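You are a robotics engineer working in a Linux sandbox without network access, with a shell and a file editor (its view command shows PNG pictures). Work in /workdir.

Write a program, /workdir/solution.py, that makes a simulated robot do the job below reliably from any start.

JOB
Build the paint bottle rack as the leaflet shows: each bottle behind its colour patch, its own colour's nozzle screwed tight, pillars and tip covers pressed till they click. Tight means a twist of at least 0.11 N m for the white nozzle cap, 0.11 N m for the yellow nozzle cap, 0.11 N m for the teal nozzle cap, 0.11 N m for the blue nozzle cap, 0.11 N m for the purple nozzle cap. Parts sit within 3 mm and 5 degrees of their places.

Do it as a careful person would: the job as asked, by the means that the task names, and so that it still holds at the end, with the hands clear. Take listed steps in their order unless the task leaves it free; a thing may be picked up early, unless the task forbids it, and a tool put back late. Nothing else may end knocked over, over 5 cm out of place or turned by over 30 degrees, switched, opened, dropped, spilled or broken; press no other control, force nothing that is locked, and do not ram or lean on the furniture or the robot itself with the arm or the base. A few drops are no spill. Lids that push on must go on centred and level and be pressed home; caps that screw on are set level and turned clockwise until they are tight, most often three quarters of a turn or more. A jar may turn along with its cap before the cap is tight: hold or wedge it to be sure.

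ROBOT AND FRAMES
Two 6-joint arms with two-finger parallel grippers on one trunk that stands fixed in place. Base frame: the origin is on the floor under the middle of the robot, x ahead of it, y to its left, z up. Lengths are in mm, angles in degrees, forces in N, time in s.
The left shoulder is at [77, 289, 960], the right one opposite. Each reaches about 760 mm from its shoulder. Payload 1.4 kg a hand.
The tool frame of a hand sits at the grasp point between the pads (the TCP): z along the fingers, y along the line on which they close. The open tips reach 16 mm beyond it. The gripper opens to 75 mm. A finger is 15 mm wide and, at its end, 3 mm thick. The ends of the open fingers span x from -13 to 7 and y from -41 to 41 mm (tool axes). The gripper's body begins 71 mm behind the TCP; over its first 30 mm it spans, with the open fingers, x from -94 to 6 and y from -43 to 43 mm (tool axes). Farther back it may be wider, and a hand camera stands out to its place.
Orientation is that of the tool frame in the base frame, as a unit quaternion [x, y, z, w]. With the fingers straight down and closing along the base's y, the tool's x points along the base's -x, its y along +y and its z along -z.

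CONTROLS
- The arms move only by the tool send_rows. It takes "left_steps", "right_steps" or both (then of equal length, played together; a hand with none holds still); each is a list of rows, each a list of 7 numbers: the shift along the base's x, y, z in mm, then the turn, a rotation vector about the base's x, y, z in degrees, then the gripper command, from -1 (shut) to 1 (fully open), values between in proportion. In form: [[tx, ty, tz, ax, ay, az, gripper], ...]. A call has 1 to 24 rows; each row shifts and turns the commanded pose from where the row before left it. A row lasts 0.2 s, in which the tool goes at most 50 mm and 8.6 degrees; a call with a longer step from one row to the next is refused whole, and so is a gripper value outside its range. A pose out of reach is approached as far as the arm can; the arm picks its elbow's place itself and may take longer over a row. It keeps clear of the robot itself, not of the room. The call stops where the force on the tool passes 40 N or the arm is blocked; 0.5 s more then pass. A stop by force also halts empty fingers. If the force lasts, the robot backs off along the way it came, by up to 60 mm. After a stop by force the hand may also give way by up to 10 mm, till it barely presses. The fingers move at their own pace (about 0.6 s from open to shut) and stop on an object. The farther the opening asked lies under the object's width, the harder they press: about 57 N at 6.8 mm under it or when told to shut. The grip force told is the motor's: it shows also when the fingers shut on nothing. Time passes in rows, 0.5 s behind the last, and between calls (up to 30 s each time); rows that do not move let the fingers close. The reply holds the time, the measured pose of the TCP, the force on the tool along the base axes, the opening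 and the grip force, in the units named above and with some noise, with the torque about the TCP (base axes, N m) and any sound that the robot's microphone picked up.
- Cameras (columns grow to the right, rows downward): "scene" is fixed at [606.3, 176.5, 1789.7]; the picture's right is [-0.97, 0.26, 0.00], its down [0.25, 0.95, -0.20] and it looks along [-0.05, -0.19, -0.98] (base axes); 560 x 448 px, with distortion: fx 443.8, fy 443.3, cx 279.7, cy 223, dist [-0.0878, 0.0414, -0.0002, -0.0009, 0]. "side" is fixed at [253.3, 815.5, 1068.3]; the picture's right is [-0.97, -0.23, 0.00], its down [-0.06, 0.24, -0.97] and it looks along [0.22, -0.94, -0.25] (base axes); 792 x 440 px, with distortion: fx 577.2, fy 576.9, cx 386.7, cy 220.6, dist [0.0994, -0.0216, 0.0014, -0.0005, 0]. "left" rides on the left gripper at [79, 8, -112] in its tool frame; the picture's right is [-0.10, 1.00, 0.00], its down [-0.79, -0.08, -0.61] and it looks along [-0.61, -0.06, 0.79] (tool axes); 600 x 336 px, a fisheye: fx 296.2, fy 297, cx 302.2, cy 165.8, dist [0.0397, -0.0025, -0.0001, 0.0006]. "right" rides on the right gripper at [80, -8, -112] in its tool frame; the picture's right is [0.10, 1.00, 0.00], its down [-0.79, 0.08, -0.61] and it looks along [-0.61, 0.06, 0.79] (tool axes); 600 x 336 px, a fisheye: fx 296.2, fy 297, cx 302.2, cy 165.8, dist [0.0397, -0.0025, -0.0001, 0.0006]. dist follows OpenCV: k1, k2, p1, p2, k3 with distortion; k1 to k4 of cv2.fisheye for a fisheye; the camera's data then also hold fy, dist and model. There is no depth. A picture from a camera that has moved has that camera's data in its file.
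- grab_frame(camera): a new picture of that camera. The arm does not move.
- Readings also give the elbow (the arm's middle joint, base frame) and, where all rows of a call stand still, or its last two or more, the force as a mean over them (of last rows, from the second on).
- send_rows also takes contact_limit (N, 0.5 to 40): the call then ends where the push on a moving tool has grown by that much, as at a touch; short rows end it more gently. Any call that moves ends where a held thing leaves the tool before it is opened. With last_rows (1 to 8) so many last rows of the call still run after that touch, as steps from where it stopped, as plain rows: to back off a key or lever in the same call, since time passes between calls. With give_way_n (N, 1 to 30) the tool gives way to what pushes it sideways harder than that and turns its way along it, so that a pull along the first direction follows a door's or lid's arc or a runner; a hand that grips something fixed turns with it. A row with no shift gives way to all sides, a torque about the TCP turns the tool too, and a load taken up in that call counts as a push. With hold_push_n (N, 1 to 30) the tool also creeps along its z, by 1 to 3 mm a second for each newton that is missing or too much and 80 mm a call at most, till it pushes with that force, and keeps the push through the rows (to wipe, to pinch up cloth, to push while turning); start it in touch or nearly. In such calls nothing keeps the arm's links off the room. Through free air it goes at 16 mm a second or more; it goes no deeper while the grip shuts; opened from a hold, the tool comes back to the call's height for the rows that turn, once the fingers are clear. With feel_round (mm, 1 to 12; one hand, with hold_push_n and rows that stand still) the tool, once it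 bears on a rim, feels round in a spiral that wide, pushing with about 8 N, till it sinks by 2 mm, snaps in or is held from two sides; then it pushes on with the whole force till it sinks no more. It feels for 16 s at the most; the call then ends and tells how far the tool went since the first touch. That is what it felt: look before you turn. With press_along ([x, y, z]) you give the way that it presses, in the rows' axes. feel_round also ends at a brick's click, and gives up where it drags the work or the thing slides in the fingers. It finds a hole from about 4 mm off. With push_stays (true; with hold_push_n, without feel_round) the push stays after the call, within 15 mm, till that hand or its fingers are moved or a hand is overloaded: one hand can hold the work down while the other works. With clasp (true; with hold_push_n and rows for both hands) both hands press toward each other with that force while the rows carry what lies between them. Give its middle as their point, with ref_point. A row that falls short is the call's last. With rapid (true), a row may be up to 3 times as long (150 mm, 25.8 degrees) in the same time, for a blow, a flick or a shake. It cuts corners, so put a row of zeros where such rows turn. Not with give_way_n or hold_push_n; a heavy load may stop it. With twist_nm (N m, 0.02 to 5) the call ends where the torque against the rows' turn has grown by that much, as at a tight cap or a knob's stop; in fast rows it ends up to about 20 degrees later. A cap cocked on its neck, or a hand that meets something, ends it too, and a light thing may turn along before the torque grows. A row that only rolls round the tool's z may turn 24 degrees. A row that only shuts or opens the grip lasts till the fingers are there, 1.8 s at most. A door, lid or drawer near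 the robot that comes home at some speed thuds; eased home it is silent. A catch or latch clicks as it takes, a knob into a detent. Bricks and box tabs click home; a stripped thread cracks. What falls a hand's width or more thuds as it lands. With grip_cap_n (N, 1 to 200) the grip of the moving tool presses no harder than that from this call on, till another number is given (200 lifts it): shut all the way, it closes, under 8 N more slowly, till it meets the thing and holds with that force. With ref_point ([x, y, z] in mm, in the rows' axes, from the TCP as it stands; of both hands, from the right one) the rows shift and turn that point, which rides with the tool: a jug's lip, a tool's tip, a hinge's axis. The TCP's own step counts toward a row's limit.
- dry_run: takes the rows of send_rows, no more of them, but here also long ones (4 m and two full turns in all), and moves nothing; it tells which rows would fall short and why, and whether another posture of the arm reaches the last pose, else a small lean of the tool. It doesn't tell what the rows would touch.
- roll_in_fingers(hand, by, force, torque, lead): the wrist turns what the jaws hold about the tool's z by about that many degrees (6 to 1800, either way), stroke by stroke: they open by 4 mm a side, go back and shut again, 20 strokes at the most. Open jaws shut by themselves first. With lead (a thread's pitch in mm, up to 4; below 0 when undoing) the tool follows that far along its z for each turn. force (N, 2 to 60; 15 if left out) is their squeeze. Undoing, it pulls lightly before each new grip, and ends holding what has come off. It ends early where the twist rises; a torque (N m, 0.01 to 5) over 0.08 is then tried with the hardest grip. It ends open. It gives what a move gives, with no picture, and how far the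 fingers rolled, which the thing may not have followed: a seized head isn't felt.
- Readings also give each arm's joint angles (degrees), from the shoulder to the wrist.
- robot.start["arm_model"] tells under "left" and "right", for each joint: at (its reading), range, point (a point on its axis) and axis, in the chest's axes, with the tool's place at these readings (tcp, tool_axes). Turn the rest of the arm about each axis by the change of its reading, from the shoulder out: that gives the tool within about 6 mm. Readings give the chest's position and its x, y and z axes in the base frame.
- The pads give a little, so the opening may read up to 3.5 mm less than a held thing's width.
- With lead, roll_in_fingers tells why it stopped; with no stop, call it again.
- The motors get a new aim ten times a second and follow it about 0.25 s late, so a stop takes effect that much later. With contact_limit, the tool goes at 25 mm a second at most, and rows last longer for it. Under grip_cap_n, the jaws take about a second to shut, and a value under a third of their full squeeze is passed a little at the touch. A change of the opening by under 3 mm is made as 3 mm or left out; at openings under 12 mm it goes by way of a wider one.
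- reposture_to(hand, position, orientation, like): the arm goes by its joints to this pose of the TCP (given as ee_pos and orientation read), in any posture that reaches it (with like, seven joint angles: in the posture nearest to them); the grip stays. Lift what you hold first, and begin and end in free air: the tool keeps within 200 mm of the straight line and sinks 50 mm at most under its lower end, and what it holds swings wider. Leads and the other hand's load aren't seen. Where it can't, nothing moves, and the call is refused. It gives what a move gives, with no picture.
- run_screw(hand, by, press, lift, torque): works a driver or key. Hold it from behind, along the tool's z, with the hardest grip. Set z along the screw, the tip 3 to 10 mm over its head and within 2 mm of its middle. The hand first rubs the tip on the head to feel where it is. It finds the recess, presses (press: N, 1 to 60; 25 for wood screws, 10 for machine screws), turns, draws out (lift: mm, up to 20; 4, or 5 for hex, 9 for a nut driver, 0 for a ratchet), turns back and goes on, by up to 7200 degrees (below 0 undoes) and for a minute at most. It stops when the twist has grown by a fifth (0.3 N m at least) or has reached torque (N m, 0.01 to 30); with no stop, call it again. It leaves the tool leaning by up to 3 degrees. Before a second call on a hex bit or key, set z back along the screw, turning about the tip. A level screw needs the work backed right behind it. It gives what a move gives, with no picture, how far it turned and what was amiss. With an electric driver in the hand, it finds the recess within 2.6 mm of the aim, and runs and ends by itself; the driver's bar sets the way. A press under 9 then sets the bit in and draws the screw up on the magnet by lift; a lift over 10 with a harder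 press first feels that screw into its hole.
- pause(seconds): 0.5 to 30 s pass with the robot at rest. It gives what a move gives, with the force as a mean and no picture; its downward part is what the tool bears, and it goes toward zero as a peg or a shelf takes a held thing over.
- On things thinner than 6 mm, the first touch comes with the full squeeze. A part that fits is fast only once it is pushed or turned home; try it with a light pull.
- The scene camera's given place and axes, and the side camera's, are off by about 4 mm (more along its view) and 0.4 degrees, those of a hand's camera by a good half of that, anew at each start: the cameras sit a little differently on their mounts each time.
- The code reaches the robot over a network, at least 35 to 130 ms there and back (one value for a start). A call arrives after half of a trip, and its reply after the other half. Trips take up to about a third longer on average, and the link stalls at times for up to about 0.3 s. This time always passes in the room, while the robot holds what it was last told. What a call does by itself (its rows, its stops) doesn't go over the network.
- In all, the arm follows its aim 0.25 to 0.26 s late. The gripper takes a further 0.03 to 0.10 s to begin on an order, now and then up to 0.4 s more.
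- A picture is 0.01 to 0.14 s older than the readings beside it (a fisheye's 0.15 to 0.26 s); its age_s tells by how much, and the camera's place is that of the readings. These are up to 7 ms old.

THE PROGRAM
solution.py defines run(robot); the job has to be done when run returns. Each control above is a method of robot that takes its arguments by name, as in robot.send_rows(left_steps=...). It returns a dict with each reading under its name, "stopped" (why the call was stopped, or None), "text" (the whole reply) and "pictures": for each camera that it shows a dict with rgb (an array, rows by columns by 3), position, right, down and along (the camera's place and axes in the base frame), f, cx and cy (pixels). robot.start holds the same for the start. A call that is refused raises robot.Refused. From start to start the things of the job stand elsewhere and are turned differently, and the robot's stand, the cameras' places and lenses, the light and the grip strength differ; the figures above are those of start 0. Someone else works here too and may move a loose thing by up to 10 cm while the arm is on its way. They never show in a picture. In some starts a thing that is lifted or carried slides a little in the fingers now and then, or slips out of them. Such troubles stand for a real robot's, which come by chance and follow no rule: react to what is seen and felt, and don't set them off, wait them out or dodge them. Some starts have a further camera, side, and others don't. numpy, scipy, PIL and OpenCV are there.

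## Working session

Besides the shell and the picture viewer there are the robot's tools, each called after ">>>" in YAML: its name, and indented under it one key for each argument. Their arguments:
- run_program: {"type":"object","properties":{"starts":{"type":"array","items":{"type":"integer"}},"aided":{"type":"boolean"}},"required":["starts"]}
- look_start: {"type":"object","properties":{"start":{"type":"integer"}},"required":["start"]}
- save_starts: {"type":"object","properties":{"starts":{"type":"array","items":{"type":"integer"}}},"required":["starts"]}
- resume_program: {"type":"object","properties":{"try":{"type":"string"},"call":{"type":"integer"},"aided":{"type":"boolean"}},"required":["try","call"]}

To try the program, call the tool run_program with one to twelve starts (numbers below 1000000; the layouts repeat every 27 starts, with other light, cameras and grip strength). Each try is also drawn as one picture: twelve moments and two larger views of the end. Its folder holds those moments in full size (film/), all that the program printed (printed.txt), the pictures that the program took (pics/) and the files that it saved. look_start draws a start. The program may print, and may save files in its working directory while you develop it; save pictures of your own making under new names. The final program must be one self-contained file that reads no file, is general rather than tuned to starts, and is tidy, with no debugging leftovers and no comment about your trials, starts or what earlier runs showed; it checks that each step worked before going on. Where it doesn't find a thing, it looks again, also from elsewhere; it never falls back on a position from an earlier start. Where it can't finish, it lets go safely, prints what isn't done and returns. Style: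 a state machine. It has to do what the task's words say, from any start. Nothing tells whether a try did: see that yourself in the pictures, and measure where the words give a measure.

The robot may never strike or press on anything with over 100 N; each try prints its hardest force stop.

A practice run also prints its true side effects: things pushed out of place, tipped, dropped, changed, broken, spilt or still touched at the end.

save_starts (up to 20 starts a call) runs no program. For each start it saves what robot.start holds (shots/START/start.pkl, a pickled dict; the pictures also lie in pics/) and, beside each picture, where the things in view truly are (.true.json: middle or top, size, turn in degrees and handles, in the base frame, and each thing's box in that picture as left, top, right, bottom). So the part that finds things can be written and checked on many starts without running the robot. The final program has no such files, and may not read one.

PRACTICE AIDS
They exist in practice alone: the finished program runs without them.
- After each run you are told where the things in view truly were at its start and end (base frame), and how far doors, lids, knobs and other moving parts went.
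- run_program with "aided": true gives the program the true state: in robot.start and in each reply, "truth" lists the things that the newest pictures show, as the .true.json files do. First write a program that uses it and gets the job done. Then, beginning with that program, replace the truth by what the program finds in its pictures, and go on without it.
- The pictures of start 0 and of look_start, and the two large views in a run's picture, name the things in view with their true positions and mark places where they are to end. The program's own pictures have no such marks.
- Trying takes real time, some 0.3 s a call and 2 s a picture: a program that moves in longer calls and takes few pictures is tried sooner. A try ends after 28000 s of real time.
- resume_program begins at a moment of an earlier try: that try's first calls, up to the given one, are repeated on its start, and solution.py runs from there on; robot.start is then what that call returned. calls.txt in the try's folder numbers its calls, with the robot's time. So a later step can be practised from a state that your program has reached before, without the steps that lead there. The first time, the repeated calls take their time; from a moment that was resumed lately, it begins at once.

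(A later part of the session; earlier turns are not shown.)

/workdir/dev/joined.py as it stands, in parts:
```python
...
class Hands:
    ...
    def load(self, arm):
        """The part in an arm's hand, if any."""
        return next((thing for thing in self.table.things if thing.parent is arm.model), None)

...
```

>>> run_program:
  starts: [27,50,53,31,33,36,39,41]

```text
start 27: the program ran to its end; ended at 2761 s after 1986 calls; force stops 0; side effects: none; picture: runs/031_start27/film.png
truly, at the start (base frame, mm): rack deck middle [399.0, -4.0, 738.0], turned -87.0 degrees; white square bottle middle [389.0, 232.0, 774.0], turned -173.0 degrees; yellow square bottle middle [498.0, 246.0, 774.0], turned -83.0 degrees; teal square bottle middle [382.0, 304.0, 774.0], turned -69.0 degrees; blue square bottle middle [617.0, 240.0, 774.0], turned -90.0 degrees; purple square bottle middle [457.0, 319.0, 774.0], turned -175.0 degrees; rack pillar middle [499.0, 143.0, 747.0], turned -108.0 degrees; rack pillar middle [470.0, 59.0, 747.0], turned -108.0 degrees; rack pillar middle [483.0, -65.0, 729.0], turned 173.0 degrees; rack pillar middle [480.0, -162.0, 729.0], turned -154.0 degrees; white nozzle cap middle [371.0, -273.0, 735.0], turned -102.0 degrees; white tip cover middle [637.0, -320.0, 729.0], turned -123.0 degrees; yellow nozzle cap middle [777.0, -222.0, 735.0], turned -168.0 degrees; yellow tip cover middle [648.0, -258.0, 729.0], turned -108.0 degrees; teal nozzle cap middle [695.0, -210.0, 735.0], turned 81.0 degrees; teal tip cover middle [467.0, -232.0, 729.0], turned -112.0 degrees
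truly, at the end (base frame, mm): rack deck middle [589.0, 20.0, 788.0], turned -90.0 degrees; white square bottle middle [590.0, 141.0, 796.0], turned 180.0 degrees; yellow square bottle middle [589.0, 80.0, 796.0], turned -90.0 degrees; teal square bottle middle [589.0, 21.0, 796.0], turned -90.0 degrees; blue square bottle middle [589.0, -40.0, 796.0], turned 180.0 degrees; purple square bottle middle [588.0, -100.0, 796.0], turned 90.0 degrees; rack pillar middle [572.0, 181.0, 769.0], turned -118.0 degrees; rack pillar middle [608.0, 181.0, 769.0], turned -76.0 degrees; rack pillar middle [607.0, -141.0, 769.0], turned -82.0 degrees; rack pillar middle [571.0, -141.0, 769.0], turned -84.0 degrees; white nozzle cap middle [590.0, 141.0, 859.0], turned 48.0 degrees; white tip cover middle [590.0, 141.0, 877.0], turned 48.0 degrees; yellow nozzle cap middle [589.0, 80.0, 859.0], turned -35.0 degrees; yellow tip cover middle [589.0, 80.0, 877.0], turned -84.0 degrees; teal nozzle cap middle [589.0, 21.0, 859.0], turned 106.0 degrees; teal tip cover middle [589.0, 21.0, 877.0], turned -92.0 degrees

start 50: the program ran to its end; ended at 397 s after 294 calls; force stops 0; side effects: none; picture: runs/031_start50/film.png
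truly, at the start (base frame, mm): rack deck middle [385.0, 58.0, 738.0], turned -84.0 degrees; white square bottle middle [377.0, 316.0, 774.0], turned -66.0 degrees; yellow square bottle middle [481.0, 271.0, 774.0], turned -48.0 degrees; teal square bottle middle [373.0, 394.0, 774.0], turned -82.0 degrees; blue square bottle middle [670.0, 338.0, 774.0], turned -64.0 degrees; purple square bottle middle [568.0, 391.0, 774.0], turned 42.0 degrees; rack pillar middle [471.0, 156.0, 747.0], turned -108.0 degrees; rack pillar middle [485.0, 36.0, 747.0], turned -73.0 degrees; rack pillar middle [488.0, 90.0, 729.0], turned -150.0 degrees; rack pillar middle [474.0, -111.0, 747.0], turned -80.0 degrees; white nozzle cap middle [607.0, -170.0, 735.0], turned -80.0 degrees; white tip cover middle [662.0, -239.0, 729.0], turned -86.0 degrees; yellow nozzle cap middle [501.0, -172.0, 735.0], turned 33.0 degrees; yellow tip cover middle [732.0, -229.0, 729.0], turned -94.0 degrees; teal nozzle cap middle [785.0, -234.0, 735.0], turned -83.0 degrees; teal tip cover middle [430.0, -186.0, 727.0], turned -156.0 degrees
truly, at the end (base frame, mm): rack deck middle [385.0, 58.0, 738.0], turned -84.0 degrees; white square bottle middle [377.0, 316.0, 774.0], turned -66.0 degrees; yellow square bottle middle [481.0, 271.0, 774.0], turned -48.0 degrees; teal square bottle middle [373.0, 394.0, 774.0], turned -82.0 degrees; blue square bottle middle [670.0, 338.0, 774.0], turned -64.0 degrees; purple square bottle middle [568.0, 391.0, 774.0], turned 42.0 degrees; rack pillar middle [572.0, 231.0, 769.0], turned -95.0 degrees; rack pillar middle [608.0, 231.0, 769.0], turned -28.0 degrees; rack pillar middle [439.0, 358.0, 729.0], turned 180.0 degrees; rack pillar middle [608.0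, -91.0, 769.0], turned -90.0 degrees; white nozzle cap middle [607.0, -170.0, 735.0], turned -80.0 degrees; white tip cover middle [662.0, -239.0, 729.0], turned -86.0 degrees; yellow nozzle cap middle [501.0, -172.0, 735.0], turned 33.0 degrees; yellow tip cover middle [732.0, -229.0, 729.0], turned -94.0 degrees; teal nozzle cap middle [785.0, -234.0, 735.0], turned -83.0 degrees; teal tip cover middle [430.0, -186.0, 727.0], turned -156.0 degrees

start 53: the program ran to its end; ended at 3277 s after 2031 calls; force stops 2, the hardest at 40 N; side effects: none; picture: runs/031_start53/film.png
truly, at the start (base frame, mm): rack deck middle [329.0, 60.0, 738.0], turned -90.0 degrees; white square bottle middle [357.0, 298.0, 774.0], turned -70.0 degrees; yellow square bottle middle [435.0, 312.0, 774.0], turned -116.0 degrees; teal square bottle middle [323.0, 382.0, 774.0], turned -82.0 degrees; blue square bottle middle [571.0, 359.0, 774.0], turned -115.0 degrees; purple square bottle middle [417.0, 387.0, 774.0], turned -107.0 degrees; rack pillar middle [414.0, 228.0, 729.0], turned -151.0 degrees; rack pillar middle [442.0, 126.0, 747.0], turned -95.0 degrees; rack pillar middle [424.0, 48.0, 729.0], turned -64.0 degrees; rack pillar middle [426.0, -69.0, 729.0], turned -128.0 degrees; white nozzle cap middle [390.0, -157.0, 735.0], turned -50.0 degrees; white tip cover middle [476.0, -190.0, 727.0], turned -139.0 degrees; yellow nozzle cap middle [775.0, -226.0, 735.0], turned 14.0 degrees; yellow tip cover middle [596.0, -159.0, 729.0], turned -91.0 degrees; teal nozzle cap middle [637.0, -269.0, 735.0], turned 58.0 degrees; teal tip cover middle [511.0, -272.0, 729.0], turned -95.0 degrees
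truly, at the end (base frame, mm): rack deck middle [540.0, 69.0, 788.0], turned -90.0 degrees; white square bottle middle [540.0, 190.0, 796.0], turned -91.0 degrees; yellow square bottle middle [540.0, 129.0, 796.0], turned -90.0 degrees; teal square bottle middle [340.0, 127.0, 740.0], turned -112.0 degrees; blue square bottle middle [539.0, 10.0, 796.0], turned -90.0 degrees; purple square bottle middle [540.0, -50.0, 796.0], turned -90.0 degrees; rack pillar middle [522.0, 231.0, 769.0], turned 11.0 degrees; rack pillar middle [558.0, 231.0, 769.0], turned -70.0 degrees; rack pillar middle [558.0, -91.0, 769.0], turned 128.0 degrees; rack pillar middle [522.0, -91.0, 769.0], turned 176.0 degrees; white nozzle cap middle [540.0, 190.0, 859.0], turned 46.0 degrees; white tip cover middle [476.0, -190.0, 727.0], turned -139.0 degrees; yellow nozzle cap middle [540.0, 129.0, 859.0], turned 65.0 degrees; yellow tip cover middle [540.0, 129.0, 877.0], turned -74.0 degrees; teal nozzle cap middle [398.0, 104.0, 740.0], turned -112.0 degrees; teal tip cover middle [415.0, 97.0, 740.0], turned -112.0 degrees

start 31: the program ran to its end; ended at 629 s after 461 calls; force stops 0; side effects: none; picture: runs/031_start31/film.png
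truly, at the start (base frame, mm): rack deck middle [289.0, -27.0, 738.0], turned -87.0 degrees; white square bottle middle [293.0, 188.0, 774.0], turned 87.0 degrees; yellow square bottle middle [382.0, 175.0, 774.0], turned -177.0 degrees; teal square bottle middle [317.0, 282.0, 774.0], turned 105.0 degrees; blue square bottle middle [530.0, 219.0, 774.0], turned -90.0 degrees; purple square bottle middle [446.0, 191.0, 774.0], turned -62.0 degrees; rack pillar middle [380.0, 77.0, 729.0], turned -55.0 degrees; rack pillar middle [397.0, -26.0, 747.0], turned -77.0 degrees; rack pillar middle [382.0, -113.0, 729.0], turned -33.0 degrees; rack pillar middle [391.0, -184.0, 747.0], turned -81.0 degrees; white nozzle cap middle [670.0, -298.0, 735.0], turned 8.0 degrees; white tip cover middle [543.0, -283.0, 729.0], turned -100.0 degrees; yellow nozzle cap middle [393.0, -259.0, 735.0], turned 87.0 degrees; yellow tip cover middle [446.0, -280.0, 729.0], turned -83.0 degrees; teal nozzle cap middle [485.0, -381.0, 735.0], turned -20.0 degrees; teal tip cover middle [319.0, -315.0, 729.0], turned -76.0 degrees
truly, at the end (base frame, mm): rack deck middle [289.0, -27.0, 738.0], turned -87.0 degrees; white square bottle middle [293.0, 188.0, 774.0], turned 87.0 degrees; yellow square bottle middle [382.0, 175.0, 774.0], turned -177.0 degrees; teal square bottle middle [317.0, 282.0, 774.0], turned 105.0 degrees; blue square bottle middle [530.0, 219.0, 774.0], turned -90.0 degrees; purple square bottle middle [446.0, 191.0, 774.0], turned -62.0 degrees; rack pillar middle [472.0, -191.0, 769.0], turned 114.0 degrees; rack pillar middle [508.0, 131.0, 769.0], turned -78.0 degrees; rack pillar middle [472.0, 131.0, 769.0], turned -116.0 degrees; rack pillar middle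 [508.0, -191.0, 769.0], turned -82.0 degrees; white nozzle cap middle [670.0, -298.0, 735.0], turned 8.0 degrees; white tip cover middle [543.0, -283.0, 729.0], turned -100.0 degrees; yellow nozzle cap middle [393.0, -259.0, 735.0], turned 87.0 degrees; yellow tip cover middle [446.0, -280.0, 729.0], turned -83.0 degrees; teal nozzle cap middle [485.0, -381.0, 735.0], turned -20.0 degrees; teal tip cover middle [319.0, -315.0, 729.0], turned -76.0 degrees

start 33: the program ran to its end; ended at 2293 s after 1640 calls; force stops 0; side effects: none; picture: runs/031_start33/film.png
truly, at the start (base frame, mm): rack deck middle [331.0, -68.0, 738.0], turned -90.0 degrees; white square bottle middle [332.0, 201.0, 774.0], turned 125.0 degrees; yellow square bottle middle [450.0, 213.0, 774.0], turned -104.0 degrees; teal square bottle middle [335.0, 276.0, 774.0], turned -73.0 degrees; blue square bottle middle [542.0, 212.0, 774.0], turned -104.0 degrees; purple square bottle middle [479.0, 303.0, 774.0], turned -110.0 degrees; rack pillar middle [401.0, 67.0, 747.0], turned -59.0 degrees; rack pillar middle [439.0, -23.0, 729.0], turned -28.0 degrees; rack pillar middle [397.0, -74.0, 747.0], turned -102.0 degrees; rack pillar middle [430.0, -154.0, 729.0], turned 178.0 degrees; white nozzle cap middle [683.0, -323.0, 735.0], turned -155.0 degrees; white tip cover middle [498.0, -358.0, 729.0], turned -126.0 degrees; yellow nozzle cap middle [423.0, -255.0, 735.0], turned 5.0 degrees; yellow tip cover middle [549.0, -237.0, 727.0], turned -23.0 degrees; teal nozzle cap middle [355.0, -385.0, 735.0], turned 75.0 degrees; teal tip cover middle [377.0, -335.0, 729.0], turned -79.0 degrees
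truly, at the end (base frame, mm): rack deck middle [540.0, -30.0, 788.0], turned -90.0 degrees; white square bottle middle [540.0, 90.0, 796.0], turned 90.0 degrees; yellow square bottle middle [540.0, 30.0, 796.0], turned -90.0 degrees; teal square bottle middle [539.0, -30.0, 796.0], turned -90.0 degrees; blue square bottle middle [540.0, -89.0, 796.0], turned -90.0 degrees; purple square bottle middle [540.0, -149.0, 796.0], turned -180.0 degrees; rack pillar middle [558.0, -191.0, 769.0], turned -89.0 degrees; rack pillar middle [522.0, 131.0, 769.0], turned -147.0 degrees; rack pillar middle [558.0, 131.0, 769.0], turned -62.0 degrees; rack pillar middle [522.0, -191.0, 769.0], turned -105.0 degrees; white nozzle cap middle [540.0, 90.0, 859.0], turned -38.0 degrees; white tip cover middle [540.0, 90.0, 877.0], turned -70.0 degrees; yellow nozzle cap middle [540.0, 30.0, 859.0], turned -38.0 degrees; yellow tip cover middle [549.0, -237.0, 727.0], turned -23.0 degrees; teal nozzle cap middle [539.0, -30.0, 859.0], turned 49.0 degrees; teal tip cover middle [539.0, -30.0, 877.0], turned -45.0 degrees

start 36: the program ran to its end; ended at 2870 s after 2089 calls; force stops 1, the hardest at 40 N; side effects: br purple tip is still touched; picture: runs/031_start36/film.png
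truly, at the start (base frame, mm): rack deck middle [390.0, 59.0, 738.0], turned -89.0 degrees; white square bottle middle [372.0, 301.0, 774.0], turned -5.0 degrees; yellow square bottle middle [601.0, 378.0, 774.0], turned -123.0 degrees; teal square bottle middle [456.0, 321.0, 774.0], turned -81.0 degrees; blue square bottle middle [582.0, 303.0, 774.0], turned -88.0 degrees; purple square bottle middle [522.0, 293.0, 774.0], turned -81.0 degrees; rack pillar middle [486.0, 190.0, 729.0], turned -108.0 degrees; rack pillar middle [464.0, 86.0, 729.0], turned 64.0 degrees; rack pillar middle [479.0, 11.0, 747.0], turned -102.0 degrees; rack pillar middle [467.0, -46.0, 729.0], turned 64.0 degrees; white nozzle cap middle [590.0, -170.0, 735.0], turned 40.0 degrees; white tip cover middle [415.0, -196.0, 729.0], turned -100.0 degrees; yellow nozzle cap middle [473.0, -180.0, 735.0], turned -1.0 degrees; yellow tip cover middle [481.0, -135.0, 727.0], turned 98.0 degrees; teal nozzle cap middle [682.0, -168.0, 735.0], turned 84.0 degrees; teal tip cover middle [417.0, -158.0, 729.0], turned -98.0 degrees
truly, at the end (base frame, mm): rack deck middle [591.0, 70.0, 788.0], turned -90.0 degrees; white square bottle middle [591.0, 191.0, 796.0], turned 0.0 degrees; yellow square bottle middle [590.0, 130.0, 796.0], turned -90.0 degrees; teal square bottle middle [590.0, 71.0, 796.0], turned -90.0 degrees; blue square bottle middle [590.0, 10.0, 796.0], turned -90.0 degrees; purple square bottle middle [591.0, -51.0, 796.0], turned -90.0 degrees; rack pillar middle [572.0, 231.0, 769.0], turned -134.0 degrees; rack pillar middle [608.0, -91.0, 769.0], turned 161.0 degrees; rack pillar middle [608.0, 231.0, 769.0], turned -67.0 degrees; rack pillar middle [572.0, -91.0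, 769.0], turned 147.0 degrees; white nozzle cap middle [591.0, 191.0, 859.0], turned -26.0 degrees; white tip cover middle [591.0, 191.0, 877.0], turned -38.0 degrees; yellow nozzle cap middle [590.0, 130.0, 859.0], turned -29.0 degrees; yellow tip cover middle [590.0, 130.0, 877.0], turned -156.0 degrees; teal nozzle cap middle [590.0, 71.0, 859.0], turned -4.0 degrees; teal tip cover middle [413.0, -142.0, 727.0], turned 40.0 degrees

start 39: the program ran to its end; ended at 530 s after 318 calls; force stops 0; side effects: none; picture: runs/031_start39/film.png
truly, at the start (base frame, mm): rack deck middle [288.0, -42.0, 738.0], turned -92.0 degrees; white square bottle middle [303.0, 186.0, 774.0], turned -79.0 degrees; yellow square bottle middle [370.0, 192.0, 774.0], turned 116.0 degrees; teal square bottle middle [287.0, 262.0, 774.0], turned -111.0 degrees; blue square bottle middle [481.0, 209.0, 774.0], turned -70.0 degrees; purple square bottle middle [383.0, 296.0, 774.0], turned 28.0 degrees; rack pillar middle [373.0, 122.0, 729.0], turned 0.0 degrees; rack pillar middle [391.0, 66.0, 747.0], turned -86.0 degrees; rack pillar middle [389.0, -36.0, 729.0], turned 66.0 degrees; rack pillar middle [368.0, -238.0, 729.0], turned 31.0 degrees; white nozzle cap middle [605.0, -355.0, 735.0], turned 67.0 degrees; white tip cover middle [387.0, -288.0, 727.0], turned -29.0 degrees; yellow nozzle cap middle [393.0, -162.0, 735.0], turned -34.0 degrees; yellow tip cover middle [571.0, -289.0, 729.0], turned -64.0 degrees; teal nozzle cap middle [273.0, -361.0, 735.0], turned 26.0 degrees; teal tip cover middle [435.0, -280.0, 729.0], turned -100.0 degrees
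truly, at the end (base frame, mm): rack deck middle [288.0, -42.0, 738.0], turned -92.0 degrees; white square bottle middle [303.0, 186.0, 774.0], turned -79.0 degrees; yellow square bottle middle [370.0, 192.0, 774.0], turned 116.0 degrees; teal square bottle middle [287.0, 262.0, 774.0], turned -111.0 degrees; blue square bottle middle [481.0, 209.0, 774.0], turned -70.0 degrees; purple square bottle middle [383.0, 296.0, 774.0], turned 28.0 degrees; rack pillar middle [373.0, 122.0, 729.0], turned 0.0 degrees; rack pillar middle [508.0, 131.0, 769.0], turned -86.0 degrees; rack pillar middle [472.0, 131.0, 769.0], turned -138.0 degrees; rack pillar middle [508.0, -191.0, 769.0], turned -128.0 degrees; white nozzle cap middle [605.0, -355.0, 735.0], turned 67.0 degrees; white tip cover middle [387.0, -288.0, 727.0], turned -29.0 degrees; yellow nozzle cap middle [393.0, -162.0, 735.0], turned -34.0 degrees; yellow tip cover middle [571.0, -289.0, 729.0], turned -64.0 degrees; teal nozzle cap middle [273.0, -361.0, 735.0], turned 26.0 degrees; teal tip cover middle [435.0, -280.0, 729.0], turned -100.0 degrees

start 41: the program ran to its end; ended at 2103 s after 1109 calls; force stops 0; side effects: none; picture: runs/031_start41/film.png
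truly, at the start (base frame, mm): rack deck middle [386.0, -96.0, 738.0], turned -86.0 degrees; white square bottle middle [393.0, 168.0, 774.0], turned -98.0 degrees; yellow square bottle middle [471.0, 192.0, 774.0], turned -77.0 degrees; teal square bottle middle [380.0, 234.0, 774.0], turned -71.0 degrees; blue square bottle middle [554.0, 188.0, 774.0], turned -99.0 degrees; purple square bottle middle [510.0, 266.0, 774.0], turned -70.0 degrees; rack pillar middle [484.0, 50.0, 729.0], turned 27.0 degrees; rack pillar middle [473.0, -25.0, 729.0], turned -107.0 degrees; rack pillar middle [475.0, -105.0, 729.0], turned 174.0 degrees; rack pillar middle [496.0, -226.0, 747.0], turned -106.0 degrees; white nozzle cap middle [387.0, -323.0, 735.0], turned 99.0 degrees; white tip cover middle [641.0, -389.0, 729.0], turned -60.0 degrees; yellow nozzle cap middle [445.0, -333.0, 735.0], turned 78.0 degrees; yellow tip cover middle [588.0, -292.0, 727.0], turned -4.0 degrees; teal nozzle cap middle [457.0, -428.0, 735.0], turned -142.0 degrees; teal tip cover middle [517.0, -433.0, 729.0], turned -80.0 degrees
truly, at the end (base frame, mm): rack deck middle [374.0, -95.0, 738.0], turned -90.0 degrees; white square bottle middle [378.0, 201.0, 774.0], turned -80.0 degrees; yellow square bottle middle [471.0, 194.0, 775.0], turned -81.0 degrees; teal square bottle middle [377.0, 243.0, 775.0], turned -80.0 degrees; blue square bottle middle [554.0, 188.0, 774.0], turned -99.0 degrees; purple square bottle middle [510.0, 266.0, 774.0], turned -70.0 degrees; rack pillar middle [437.0, 51.0, 729.0], turned -5.0 degrees; rack pillar middle [412.0, -39.0, 729.0], turned 5.0 degrees; rack pillar middle [432.0, -141.0, 729.0], turned -66.0 degrees; rack pillar middle [489.0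, 141.0, 773.0], turned -30.0 degrees; white nozzle cap middle [387.0, -323.0, 735.0], turned 99.0 degrees; white tip cover middle [641.0, -389.0, 729.0], turned -60.0 degrees; yellow nozzle cap middle [445.0, -333.0, 735.0], turned 78.0 degrees; yellow tip cover middle [588.0, -292.0, 727.0], turned -4.0 degrees; teal nozzle cap middle [457.0, -428.0, 735.0], turned -142.0 degrees; teal tip cover middle [517.0, -433.0, 729.0], turned -80.0 degrees
```

```bash
cd /workdir; for d in runs/031_*; do echo "== $d"; grep -v '^ *[0-9]* ' $d/log.txt | cut -c1-170 | head -40; tail -1 $d/log.txt; done
```

```text
== runs/031_start27
fit: the pillar does not go in
fit: the blue bottle cannot be fitted as it is held
fit: the purple bottle cannot be fitted as it is held
fit: the white cap does not go in
take: the white cap is not as it was
take: the fingers did not close on the teal cap
take: the teal cap is not as it was
take: the fingers did not close on the white cover
take: the white cover is not as it was
fit: stopped in row 5 (right hand): the arm was blocked; the commanded pose is now the measured one
take: the purple cover is not as it was
The rack is built.
 2761 END cpu 366
== runs/031_start31
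take: the fingers did not close on the deck
take: the fingers did not close on the deck
take: the fingers did not close on the deck
take: the fingers did not close on the deck
take: the fingers did not close on the deck
take: the fingers did not close on the deck
take: the fingers did not close on the deck
take: the fingers did not close on the deck
Not fitted: deck, white bottle, yellow bottle, teal bottle, blue bottle, purple bottle, white cap, yellow cap, teal cap, blue cap, purple cap, white cover, yellow cover, 
  629 END cpu 96
== runs/031_start33
fit: the yellow cap does not go in
take: the white cover is not as it was
take: the purple cover is not as it was
choose: no way to fit the yellow cover
choose: no way to fit the yellow cover
choose: no way to fit the yellow cover
choose: no way to fit the yellow cover
choose: no way to fit the yellow cover
choose: no way to fit the yellow cover
choose: no way to fit the yellow cover
choose: no way to fit the yellow cover
Not fitted: yellow cover
 2292 END cpu 230
== runs/031_start36
take: the pillar is not as it was
take: the pillar is not as it was
take: the pillar is not as it was
take: the pillar is not as it was
take: the pillar is not as it was
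take: the pillar is not as it was
fit: the purple bottle does not go in
take: the fingers did not close on the yellow cap
recover: stopped in row 5 (right hand): the force on the tool passed its limit at 40 N (the readings are from after the stop); the commanded pose is now the measured one
take: the yellow cap is not as it was
fit: stopped in row 5 (left hand): the arm was blocked; the commanded pose is now the measured one
fit: the teal cover does not go home
take: the purple cover is not as it was
fit: the purple cover does not go home
put_back: no place to set the purple cover down
put_back: no place to set the purple cover down
put_back: no place to set the purple cover down
put_back: no place to set the purple cover down
put_back: no place to set the purple cover down
put_back: no place to set the purple cover down
put_back: no place to set the purple cover down
put_back: no place to set the purple cover down
put_back: no place to set the purple cover down
Not fitted: teal cover, purple cover
 2870 END cpu 345
== runs/031_start39
choose: no way to fit the pillar
take: the pillar is not as it was
choose: no way to fit the pillar
take: the pillar is not as it was
take: the pillar is not as it was
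take: the pillar is not as it was
take: the fingers did not close on the pillar
take: the pillar is not as it was
Not fitted: pillar, deck, white bottle, yellow bottle, teal bottle, blue bottle, purple bottle, white cap, yellow cap, teal cap, blue cap, purple cap, white cover, yellow
  530 END cpu 168
== runs/031_start41
fit: stopped in row 5 (left hand): the arm was blocked; the commanded pose is now the measured one
choose: the base is nowhere to be seen
choose: the base is nowhere to be seen
choose: the base is nowhere to be seen
choose: the base is nowhere to be seen
choose: the base is nowhere to be seen
choose: the base is nowhere to be seen
choose: the base is nowhere to be seen
Not fitted: pillar, pillar, pillar, pillar, deck, white bottle, yellow bottle, teal bottle, blue bottle, purple bottle, white cap, yellow cap, teal cap, blue cap, purple 
 2103 END cpu 632
== runs/031_start50
choose: no way to fit the pillar
choose: no way to fit the pillar
choose: no way to fit the pillar
choose: no way to fit the pillar
choose: no way to fit the pillar
choose: no way to fit the pillar
choose: no way to fit the pillar
choose: no way to fit the pillar
Not fitted: pillar, deck, white bottle, yellow bottle, teal bottle, blue bottle, purple bottle, white cap, yellow cap, teal cap, blue cap, purple cap, white cover, yellow
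  397 END cpu 83
== runs/031_start53
take: the pillar is not as it was
take: the pillar is not as it was
take: the pillar is not as it was
take: the pillar is not as it was
take: the pillar is not as it was
take: the pillar is not as it was
take: the pillar is not as it was
take: the pillar is not as it was
fit: stopped in row 4 (right hand): the arm was blocked; the commanded pose is now the measured one
fit: the white bottle does not go home
fit: stopped in row 5 (right hand): the arm was blocked; the commanded pose is now the measured one
take: stopped in row 2 (right hand): the force on the tool passed its limit at 40 N (the readings are from after the stop); the commanded pose is now the measured one
recover: stopped in row 5 (right hand): the force on the tool passed its limit at 40 N (the readings are from after the stop); the commanded pose is now the measured one
take: the teal cap is not as it was
fit: stopped in row 5 (right hand): the arm was blocked; the commanded pose is now the measured one
fit: stopped in row 5 (left hand): the arm was blocked; the commanded pose is now the measured one
put_back: stopped in row 21 (left hand): the arm was blocked; the commanded pose is now the measured one
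find: the teal cover is nowhere to be seen
find: the teal cover is nowhere to be seen
find: the teal cover is nowhere to be seen
find: the teal cover is nowhere to be seen
find: the teal cover is nowhere to be seen
Not fitted: white cover, teal cover, blue cover, purple cover
 3277 END cpu 651
```

View /workdir/runs/031_start27/film.png

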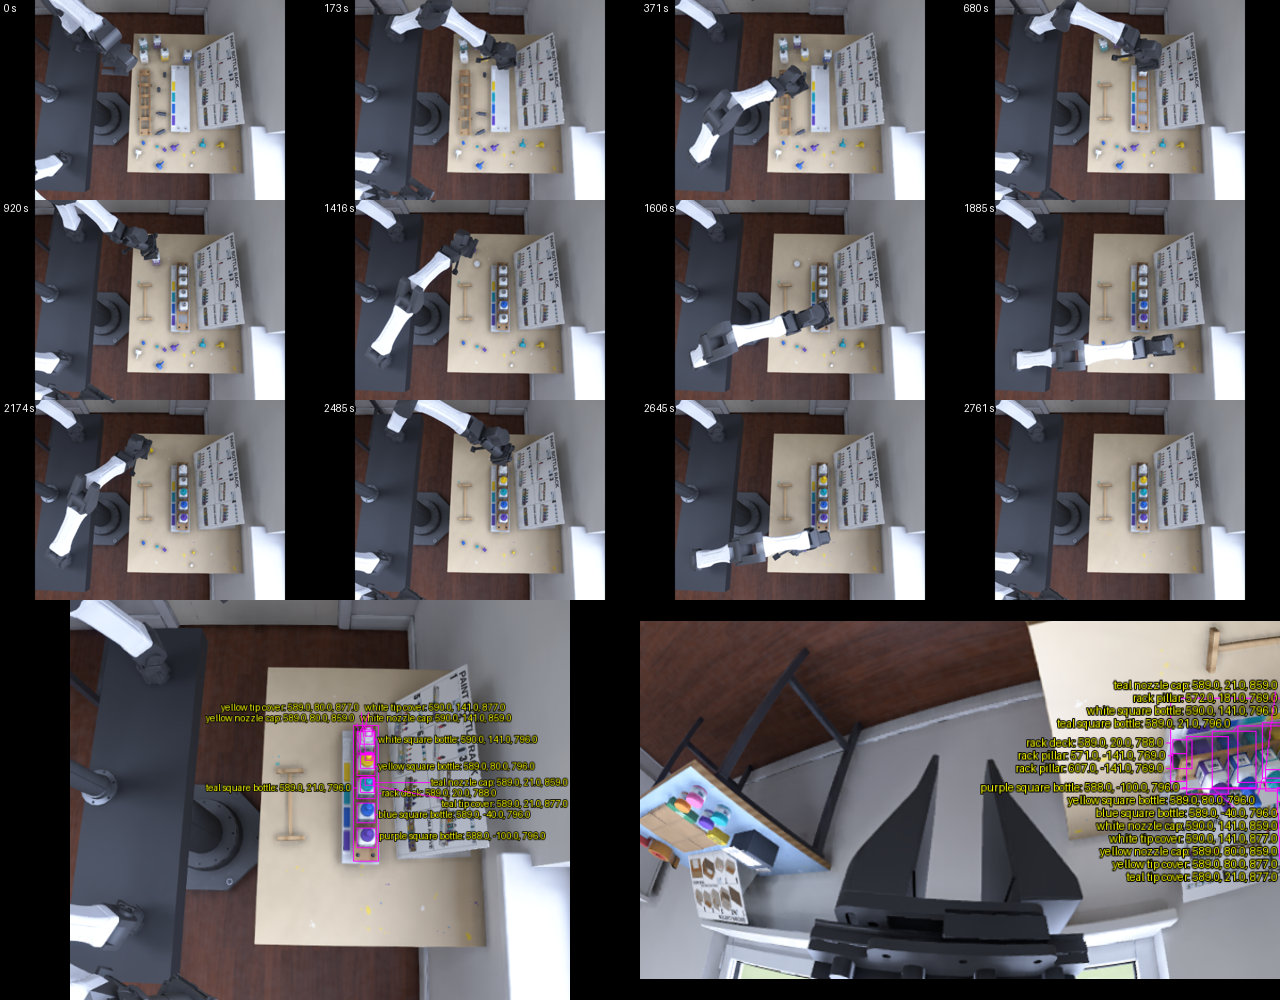

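```bash
cd /workdir; grep -n -m1 'TAKE deck' runs/031_start31/log.txt; awk '/TAKE deck/{c++} c>=1&&c<=2' runs/031_start31/log.txt | cut -c1-200 | head -40; echo; grep -A8 'TAKE deck' runs/031_start{27,33,36,53}/log.txt | grep -h 'set_opening\|lower' | cut -c1-150; echo; tail -60 runs/031_start50/log.txt | head -48 | cut -c1-200
```

```text
188:  364 TAKE deck cpu 90 
  364 TAKE deck cpu 90 
  377    #58 seen 17 bas:93/97 [ 0.2 -0.3  0.3] dec:205/230 [ 0.1  0.1 -0.1] wcap:L78/105 0.2s
  388    line_up [ -2.5  -3.4 -20.6  -0.2   0.1  -0. ]
  398    lower [ 29.5  31.2 -18.9   8.8  -8.5   0.1]
  399    set_opening 0 -> 0.0 44.3N
  399 TROUBLE at take:166 < take:73
take: the fingers did not close on the deck
  399 RECOVER deck cpu 90 
  401    set_opening 10 -> 9.9 0.1N
  404    resync right
  404 CHOOSE deck cpu 90 ck281
  404    #59 seen 16 bas:203/203 [ 0.1 -0.   0. ] dec:161/161 [-0.1 -0.8 -0. ] bbot:L36/53 0.2s
  404    plan_leg deck right 3/14 0/14 hold4 last=True cost 18 to [486. -32. 784.] 0.1s
  404 TAKE deck cpu 90 
  408    #60 seen 17 bas:89/93 [ 0.2 -0.6  0.1] dec:206/230 [ 0.3  0.8 -0.1] wcap:L71/101 0.2s
  419    line_up [ -7.9 -10.  -23.5  -0.2  -0.5   0.1]
  429    lower [ 27.4  28.  -14.9   9.6  -9.8   0.1]
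  430    set_opening 0 -> 0.0 45.1N
  430 TROUBLE at take:166 < take:73
take: the fingers did not close on the deck
  430 RECOVER deck cpu 91 
  432    set_opening 10 -> 9.9 0.0N
  434    resync right
  434 CHOOSE deck cpu 91 ck307
  434    #61 seen 16 bas:203/203 [ 0. -0.  0.] dec:152/152 [-0.1 -0.7 -0. ] bbot:L37/62 0.2s
  434    plan_leg deck right 3/14 0/14 hold4 last=True cost 24 to [486. -32. 784.] 0.1s

runs/031_start27/log.txt-  600    lower [-0.7  1.1  0.   0.7 -0.7  0.2]
runs/031_start27/log.txt-  601    set_opening 0 -> 16.4 57.1N
runs/031_start33/log.txt-  432    lower [-0.9  0.2 -0.5  0.2  0.2  0.2]
runs/031_start33/log.txt-  433    set_opening 0 -> 16.5 58.7N
runs/031_start36/log.txt-  607    lower [ 0.3 -0.3 -0.5 -0.2 -0.1 -0.1]
runs/031_start36/log.txt-  608    set_opening 0 -> 16.5 52.7N
runs/031_start53/log.txt-  780    lower [-0.5 -0.5  1.   0.7 -1.   0.8]
runs/031_start53/log.txt-  781    set_opening 0 -> 16.5 51.0N

  333    plan_leg pillar None 0.0s
  333 TROUBLE at choose:62
choose: no way to fit the pillar
  333 RECOVER pillar cpu 69 
  337 CHOOSE pillar cpu 69 ck247
  337    #59 seen 20 bas:318/321 [ 0. -0.  0.] bbot:L90/130 tbot:L48/70 0.2s
  337 FIND pillar cpu 69 
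  337    search pillar False  1.5s
  343    #60 seen 7 bas:141/141 [0.4 0.4 0. ] tbot:L93/135 0.1s
  348    #61 seen 16 bas:90/91 [-0.   0.1 -0.1] tbot:L26/55 wcap:L56/78 0.2s
  348    search pillar True (array([439., 358., 729.]), np.float64(-0.0)) 0.9s
  348 CHOOSE pillar cpu 72 ck256
  348    #62 seen 21 bas:319/321 [-0. -0.  0.] pil:40/40 [0. 0. 0.] 0.3s
  348    plan_leg pillar None 0.0s
  348 TROUBLE at choose:62
choose: no way to fit the pillar
  348 RECOVER pillar cpu 73 
  351 CHOOSE pillar cpu 73 ck258
  351    #63 seen 20 bas:321/321 [ 0. -0.  0.] dec:L160/229 bbot:L89/130 0.2s
  351 FIND pillar cpu 73 
  351    search pillar False  1.5s
  358    #64 seen 7 bas:140/140 [ 0.1  0.4 -0.3] tbot:L95/135 0.1s
  362    #65 seen 15 bas:91/93 [-0.4 -0.2 -0.1] wcap:L52/78 0.2s
  362    search pillar True (array([439., 358., 729.]), np.float64(-0.0)) 0.5s
  362 CHOOSE pillar cpu 76 ck267
  362    #66 seen 21 bas:319/321 [ 0. -0.  0.] pil:40/40 [0. 0. 0.] 0.2s
  362    plan_leg pillar None 0.0s
  362 TROUBLE at choose:62
choose: no way to fit the pillar
  362 RECOVER pillar cpu 76 
  365 CHOOSE pillar cpu 76 ck269
  365    #67 seen 20 bas:318/321 [ 0. -0.  0.] dec:L161/229 bbot:L87/130 0.2s
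  365 FIND pillar cpu 76 
  365    search pillar False  1.3s
  371    #68 seen 7 bas:140/140 [ 0.1  0.1 -0. ] tbot:L93/135 0.1s
  376    #69 seen 16 bas:88/89 [-0.5 -0.  -0.4] tbot:L28/57 wcap:L57/79 0.2s
  376    search pillar True (array([439., 358., 729.]), np.float64(-0.0)) 0.8s
  376 CHOOSE pillar cpu 79 ck278
  376    #70 seen 21 bas:320/321 [-0. -0.  0.] dec:L161/229 pil:40/40 [0. 0. 0.] 0.3s
  376    plan_leg pillar None 0.0s
  376 TROUBLE at choose:62
choose: no way to fit the pillar
  376 RECOVER pillar cpu 79 
  379 CHOOSE pillar cpu 79 ck280
  379    #71 seen 20 bas:318/321 [ 0. -0.  0.] dec:L160/229 0.2s
  379 FIND pillar cpu 79 
  379    search pillar False  1.5s
  385    #72 seen 6 bas:140/140 [0.4 0.3 0.1] 0.1s
```

```bash
cd /workdir; cat > dev/rec.py <<'EOF'
# python dev/rec.py RUN t0 t1 : the calls between two times
import sys,pickle,numpy as np
np.set_printoptions(precision=1,suppress=True,linewidth=200)
def records(d):
    f=open(d+'/record.pkl','rb');out=[]
    while True:
        try: out.append(pickle.load(f))
        except EOFError: return out
if __name__=='__main__':
    R=records('runs/'+sys.argv[1]);t=0;hand='left'
    for n,(name,k,r) in enumerate(R):
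        if isinstance(r,str): print(n,name,'REFUSED',r[:150]) if float(sys.argv[2])<=t<=float(sys.argv[3]) else 0;continue
        t=r.get('time_s',t)
        hand='left' if 'left_steps' in k else 'right' if 'right_steps' in k else k.get('hand',hand)
        if float(sys.argv[2])<=t<=float(sys.argv[3]):
            if name=='grab_frame': print(n,'pic',k['camera']);continue
            rows=np.array(k.get(hand+'_steps',np.zeros((0,7))))
            print(n,'%.0f'%t,name[:4],hand[0],len(rows),rows[:,:6].sum(0),'pos',np.array(r[hand+'_ee_pos']),'q',np.array(r[hand+'_joint angles'])[[0,1,3,4,5,6]],'F',np.array(r[hand+'_wrist_force']).round(),*( ['M',r[hand+'_moment']] if len(sys.argv)>4 else []),r['stopped'] and r['stopped'][:50] or '')
EOF
python dev/rec.py 031_start31 364 400; sed -n '/SURVEY/,/CHOOSE/p' runs/031_start50/log.txt | grep search | head -30 | cut -c1-110; grep -n 'pillar' runs/031_start50/log.txt | sed -n '5,40p' | cut -c1-150
```

```text
255 370 send l 24 [-222.9  596.9  218.1   11.3   41.2   78.2] pos [ 248.3  409.9 1020.3] q [-26.4 -14.6 107.4  73.   93.6  -5.7] F [ 0. -1. -4.] 
256 371 paus l 0 [0. 0. 0. 0. 0. 0.] pos [ 248.1  409.7 1020.3] q [-26.4 -14.6 107.4  73.1  93.5  -5.9] F [ 1. -1. -3.] 
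257 372 paus l 0 [0. 0. 0. 0. 0. 0.] pos [ 248.1  409.8 1020.4] q [-26.4 -14.6 107.3  73.1  93.5  -5.9] F [ 1. -1. -2.] 
258 376 send r 15 [  32.2  369.2 -238.     3.9    2.3   27.7] pos [284.2 -44.  805.8] q [ 48.5  20.9 121.4  23.6 100.1  45. ] F [ 2. -1.  3.] 
259 377 paus r 0 [0. 0. 0. 0. 0. 0.] pos [284.4 -43.9 805.7] q [ 48.6  20.9 121.4  23.6 100.2  45.1] F [-0. -0.  2.] 
260 pic right
261 378 send r 3 [ -0.4  -0.6 -33.5   0.2   0.4   0.4] pos [284.3 -44.7 786.9] q [ 48.5  24.  122.3  20.1 100.1  45. ] F [0. 1. 2.] 
262 379 send r 2 [ 7.8  8.6 -0.7  1.1 -0.8 -0.1] pos [286.7 -42.  780.8] q [ 48.5  25.3 122.2  18.5 100.1  45. ] F [-3. -4.  3.] 
263 380 send r 2 [ 0.3  0.4  0.2  0.  -0.   0. ] pos [286.9 -41.8 780.8] q [ 48.5  25.3 122.2  18.4 100.1  45. ] F [-4. -4.  2.] 
264 381 send r 2 [-0.4 -0.4 -0.9 -0.1  0.1  0. ] pos [286.9 -41.7 780.8] q [ 48.5  25.3 122.2  18.4 100.1  45. ] F [-3. -4.  2.] 
265 382 send r 2 [ 0.   0.1 -0.8 -0.   0.   0. ] pos [287.2 -41.3 779.1] q [ 48.5  25.6 122.2  18.2 100.1  45. ] F [-3. -4.  2.] 
266 383 send r 2 [ 0.3  0.3  1.7  0.1 -0.1 -0. ] pos [287.5 -41.4 779.2] q [ 48.4  25.6 122.1  18.2 100.1  45. ] F [-2. -3.  1.] 
267 384 send r 2 [ 0.3 -0.1 -0.7 -0.   0.  -0. ] pos [288.4 -40.7 780. ] q [ 48.4  25.6 122.   18.2 100.1  45. ] F [-3. -4.  1.] 
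268 385 send r 2 [ 0.2 -0.1 -0.9 -0.1  0.1 -0. ] pos [288.7 -40.6 780. ] q [ 48.4  25.7 122.   18.1 100.1  45. ] F [-2. -3.  2.] 
269 386 send r 2 [ 0.2 -0.  -0.8 -0.   0.  -0. ] pos [288.7 -41.3 778. ] q [ 48.3  26.  122.   18.  100.1  45. ] F [-3. -5.  2.] 
270 387 send r 2 [ 0.2 -0.5  2.4 -0.  -0.  -0.1] pos [288.6 -41.1 778.2] q [ 48.3  26.  121.9  18.  100.1  45. ] F [-2. -3.  1.] 
271 388 send r 2 [-0.1  0.2 -0.7 -0.   0.   0. ] pos [289.  -41.3 778.1] q [ 48.3  26.  121.9  18.  100.1  45. ] F [-3. -3.  2.] 
272 390 send r 8 [-11.6 -13.5  -9.2  -3.3   2.9  -0. ] pos [283.9 -46.8 777.4] q [ 48.2  26.4 121.3  20.6 100.   45. ] F [-3. -3.  1.] 
273 392 send r 8 [-5.7 -6.2 -1.5 -1.8  1.8 -0. ] pos [278.  -52.9 777.4] q [ 48.2  26.4 121.   23.   99.9  45. ] F [-3. -2.  2.] 
274 394 send r 9 [-6.7 -7.  -1.1 -1.8  1.8 -0. ] pos [270.6 -61.1 775.1] q [ 48.2  26.9 120.9  25.4  99.9  44.9] F [-4. -4.  1.] 
275 396 send r 8 [-7.4 -8.2 -1.1 -2.   1.8  0.1] pos [264.  -68.1 773.6] q [ 48.2  27.5 120.4  28.   99.8  44.9] F [-3. -2.  1.] 
276 398 send r 8 [-6.9 -7.3 -1.2 -2.1  2.   0. ] pos [257.6 -75.1 773. ] q [ 48.2  28.1 120.   30.6  99.7  44.9] F [-4. -3.  3.] 
277 399 send r 1 [0. 0. 0. 0. 0. 0.] pos [256.9 -76.  771.9] q [ 48.2  28.3 119.9  30.8  99.7  44.9] F [-4. -3.  1.] 
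   92    search leaflet True (array([671.,  61., 720.]), np.float64(1.0)) 0.7s
   92    search deck True (array([386.,  57., 738.]), np.float64(1.0)) 1.9s
   92    search purple bottle True (array([568., 391., 774.]), np.float64(1.0)) 3.6s
   92    search blue bottle True (array([669., 338., 774.]), np.float64(1.0)) 3.6s
   92    search teal bottle False  3.8s
   92    search yellow bottle True (array([481., 271., 774.]), np.float64(1.0)) 1.2s
   92    search white bottle True (array([377., 316., 774.]), np.float64(1.0)) 1.2s
   92    search teal bottle True (array([378., 394., 774.]), np.float64(1.0)) 4.4s
   92    search pillar True (array([486.,  36., 747.]), np.float64(1.0)) 0.5s
   92    search pillar True (array([471., 156., 747.]), np.float64(1.0)) 0.5s
   92    search pillar True (array([ 475., -112.,  747.]), np.float64(1.0)) 0.4s
   92    search pillar True (array([489.,  90., 729.]), np.float64(0.0)) 0.5s
   92    search purple cap True (array([ 364., -168.,  735.]), np.float64(-0.0)) 0.8s
   92    search blue cap False  5.2s
   92    search teal cap True (array([ 784., -234.,  735.]), np.float64(-0.0)) 1.0s
   92    search yellow cap True (array([ 501., -172.,  735.]), np.float64(-0.0)) 1.0s
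   92    search white cap True (array([ 608., -169.,  735.]), np.float64(-0.0)) 1.0s
   92    search blue cap True (array([ 372., -300.,  735.]), np.float64(-0.0)) 6.9s
   92    search purple cover True (array([ 438., -255.,  730.]), np.float64(1.0)) 0.7s
   92    search blue cover True (array([ 526., -260.,  730.]), np.float64(1.0)) 0.7s
   92    search teal cover True (array([ 431., -186.,  727.]), np.float64(-0.0)) 0.7s
   92    search yellow cover True (array([ 732., -229.,  730.]), np.float64(1.0)) 0.6s
   92    search white cover True (array([ 663., -239.,  730.]), np.float64(1.0)) 0.7s
32:   92    search pillar True (array([489.,  90., 729.]), np.float64(0.0)) 0.5s
44:   92 CHOOSE pillar cpu 44 ck73
46:   92    plan_leg pillar left -29/37 15/37 hold92 last=True cost 8 to [608. 231. 742.] 0.7s
47:   92 TAKE pillar cpu 45 
53:  139 FIT pillar cpu 46 
73:  170 CHECK pillar cpu 47 
76:  170 CHOOSE pillar cpu 47 ck118
78:  170    plan_leg pillar right 29/37 15/37 hold92 last=True cost 8 to [608. -91. 742.] 0.8s
79:  170 TAKE pillar cpu 48 
85:  189 FIT pillar cpu 49 
99:  209 CHECK pillar cpu 50 
102:  209 CHOOSE pillar cpu 50 ck148
104:  209    plan_leg pillar left -14/37 0/37 hold92 last=True cost 8 to [572. 231. 742.] 0.6s
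105:  209 TAKE pillar cpu 51 
111:  228 FIT pillar cpu 52 
125:  255 CHECK pillar cpu 52 
128:  255 CHOOSE pillar cpu 53 ck187
130:  255    plan_leg pillar left 29/22 -90/22 hold37 last=False cost 34 to [455. 333. 729.] 2.8s
131:  255 TAKE pillar cpu 56 
137:  273 SET_DOWN pillar cpu 56 
142:  289 CHOOSE pillar cpu 57 ck212
144:  289    plan_leg pillar None 0.0s
146:choose: no way to fit the pillar
147:  289 RECOVER pillar cpu 57 
148:  291 CHOOSE pillar cpu 57 ck214
150:  291 FIND pillar cpu 58 
151:  291    search pillar False  1.5s
154:  305    search pillar True (array([440., 358., 729.]), np.float64(-0.0)) 0.9s
155:  305 CHOOSE pillar cpu 61 ck223
157:  305    plan_leg pillar None 0.0s
159:choose: no way to fit the pillar
160:  305 RECOVER pillar cpu 61 
161:  308 CHOOSE pillar cpu 61 ck225
163:  308 FIND pillar cpu 61 
164:  308    search pillar False  1.6s
167:  319    search pillar True (array([440., 358., 729.]), np.float64(-0.0)) 0.8s
```

```bash
cd /workdir; cat dev/vm.py; sed -n 128,145p runs/031_start50/log.txt | cut -c1-200; python dev/vm.py 031_start31 2 0.6 58 60; cp dev/v/m.png dev/v/m1.png; python dev/vm.py 031_start50 2 0.6 44 45 46 47
```

```text
# montage of logged views: vm.py run out cols scale n1 n2 ... (optional crop=x0,y0,x1,y1 in doubled pixels)
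import sys,glob,cv2,numpy as np
a=sys.argv[1:];crop=[x for x in a if x.startswith('crop=')];a=[x for x in a if not x.startswith('crop=')]
d=glob.glob('/workdir/runs/%s*'%a[0])[0];cols=int(a[1]);sc=float(a[2]);ims=[]
for n in a[3:]:
    im=cv2.imread('%s/v%03d.jpg'%(d,int(n)))
    if crop: x0,y0,x1,y1=map(int,crop[0][5:].split(','));im=im[y0:y1,x0:x1]
    elif ims or im.shape[1]!=1200: im=cv2.resize(im,(1200,672))
    im=cv2.resize(im,None,fx=sc,fy=sc,interpolation=cv2.INTER_AREA if sc<1 else cv2.INTER_CUBIC);cv2.putText(im,n,(4,16),0,.55,(0,255,255),2);ims.append(im)
while len(ims)%cols: ims.append(0*ims[0])
cv2.imwrite('/workdir/dev/v/m.png',np.vstack([np.hstack(ims[i:i+cols]) for i in range(0,len(ims),cols)]))
  255 CHOOSE pillar cpu 53 ck187
  255    #41 seen 17 bas:307/308 [-0.2 -0.1  0. ] pil:37/37 [-0.4  0.   0. ] 0.2s
  255    plan_leg pillar left 29/22 -90/22 hold37 last=False cost 34 to [455. 333. 729.] 2.8s
  255 TAKE pillar cpu 56 
  264    #42 seen 7 bas:216/220 [ 0.  -0.6  0.1] pil:71/85 [-0.5  0.7 -0. ] 0.1s
  266    line_up [ -4.7   3.2 -14.4   0.3   1.1  -0. ]
  270    lower [ 1.4  0.9  0.7 -0.5 -0.4  0.1]
  271    set_opening 0 -> 16.4 58.4N
  273    #43 seen 9 bas:176/182 [-0.5 -0.6 -0.6] pil:L17/21 pil:33/41 [-0.2 -0.1 -0. ] tcap:L18/24 0.2s
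  273 SET_DOWN pillar cpu 56 
  282    #44 seen 8 bas:10/12 [-0.2 -0.  -0.2] pbot:L53/95 tbot:L89/135 wbot:L19/27 pil:L28/40 [-0.   0.5  0.3] 0.2s
  285    lower [ 8.   2.6 -1.2  0.1 -1.6  0.3]
  287    set_opening 26 -> 26.5 0.1N
  289    #45 seen 9 bas:21/21 [-0.5 -0.  -0.5] pbot:L53/88 tbot:L85/132 pil:79/85 [-8.1 -0.7  0. ] 0.2s
  289 CHOOSE pillar cpu 57 ck212
  289    #46 seen 21 bas:318/321 [-0. -0.  0.] dec:L159/229 tbot:L19/30 pil:33/33 [0.1 0.1 0. ] 0.3s
  289    plan_leg pillar None 0.0s
  289 TROUBLE at choose:62
```

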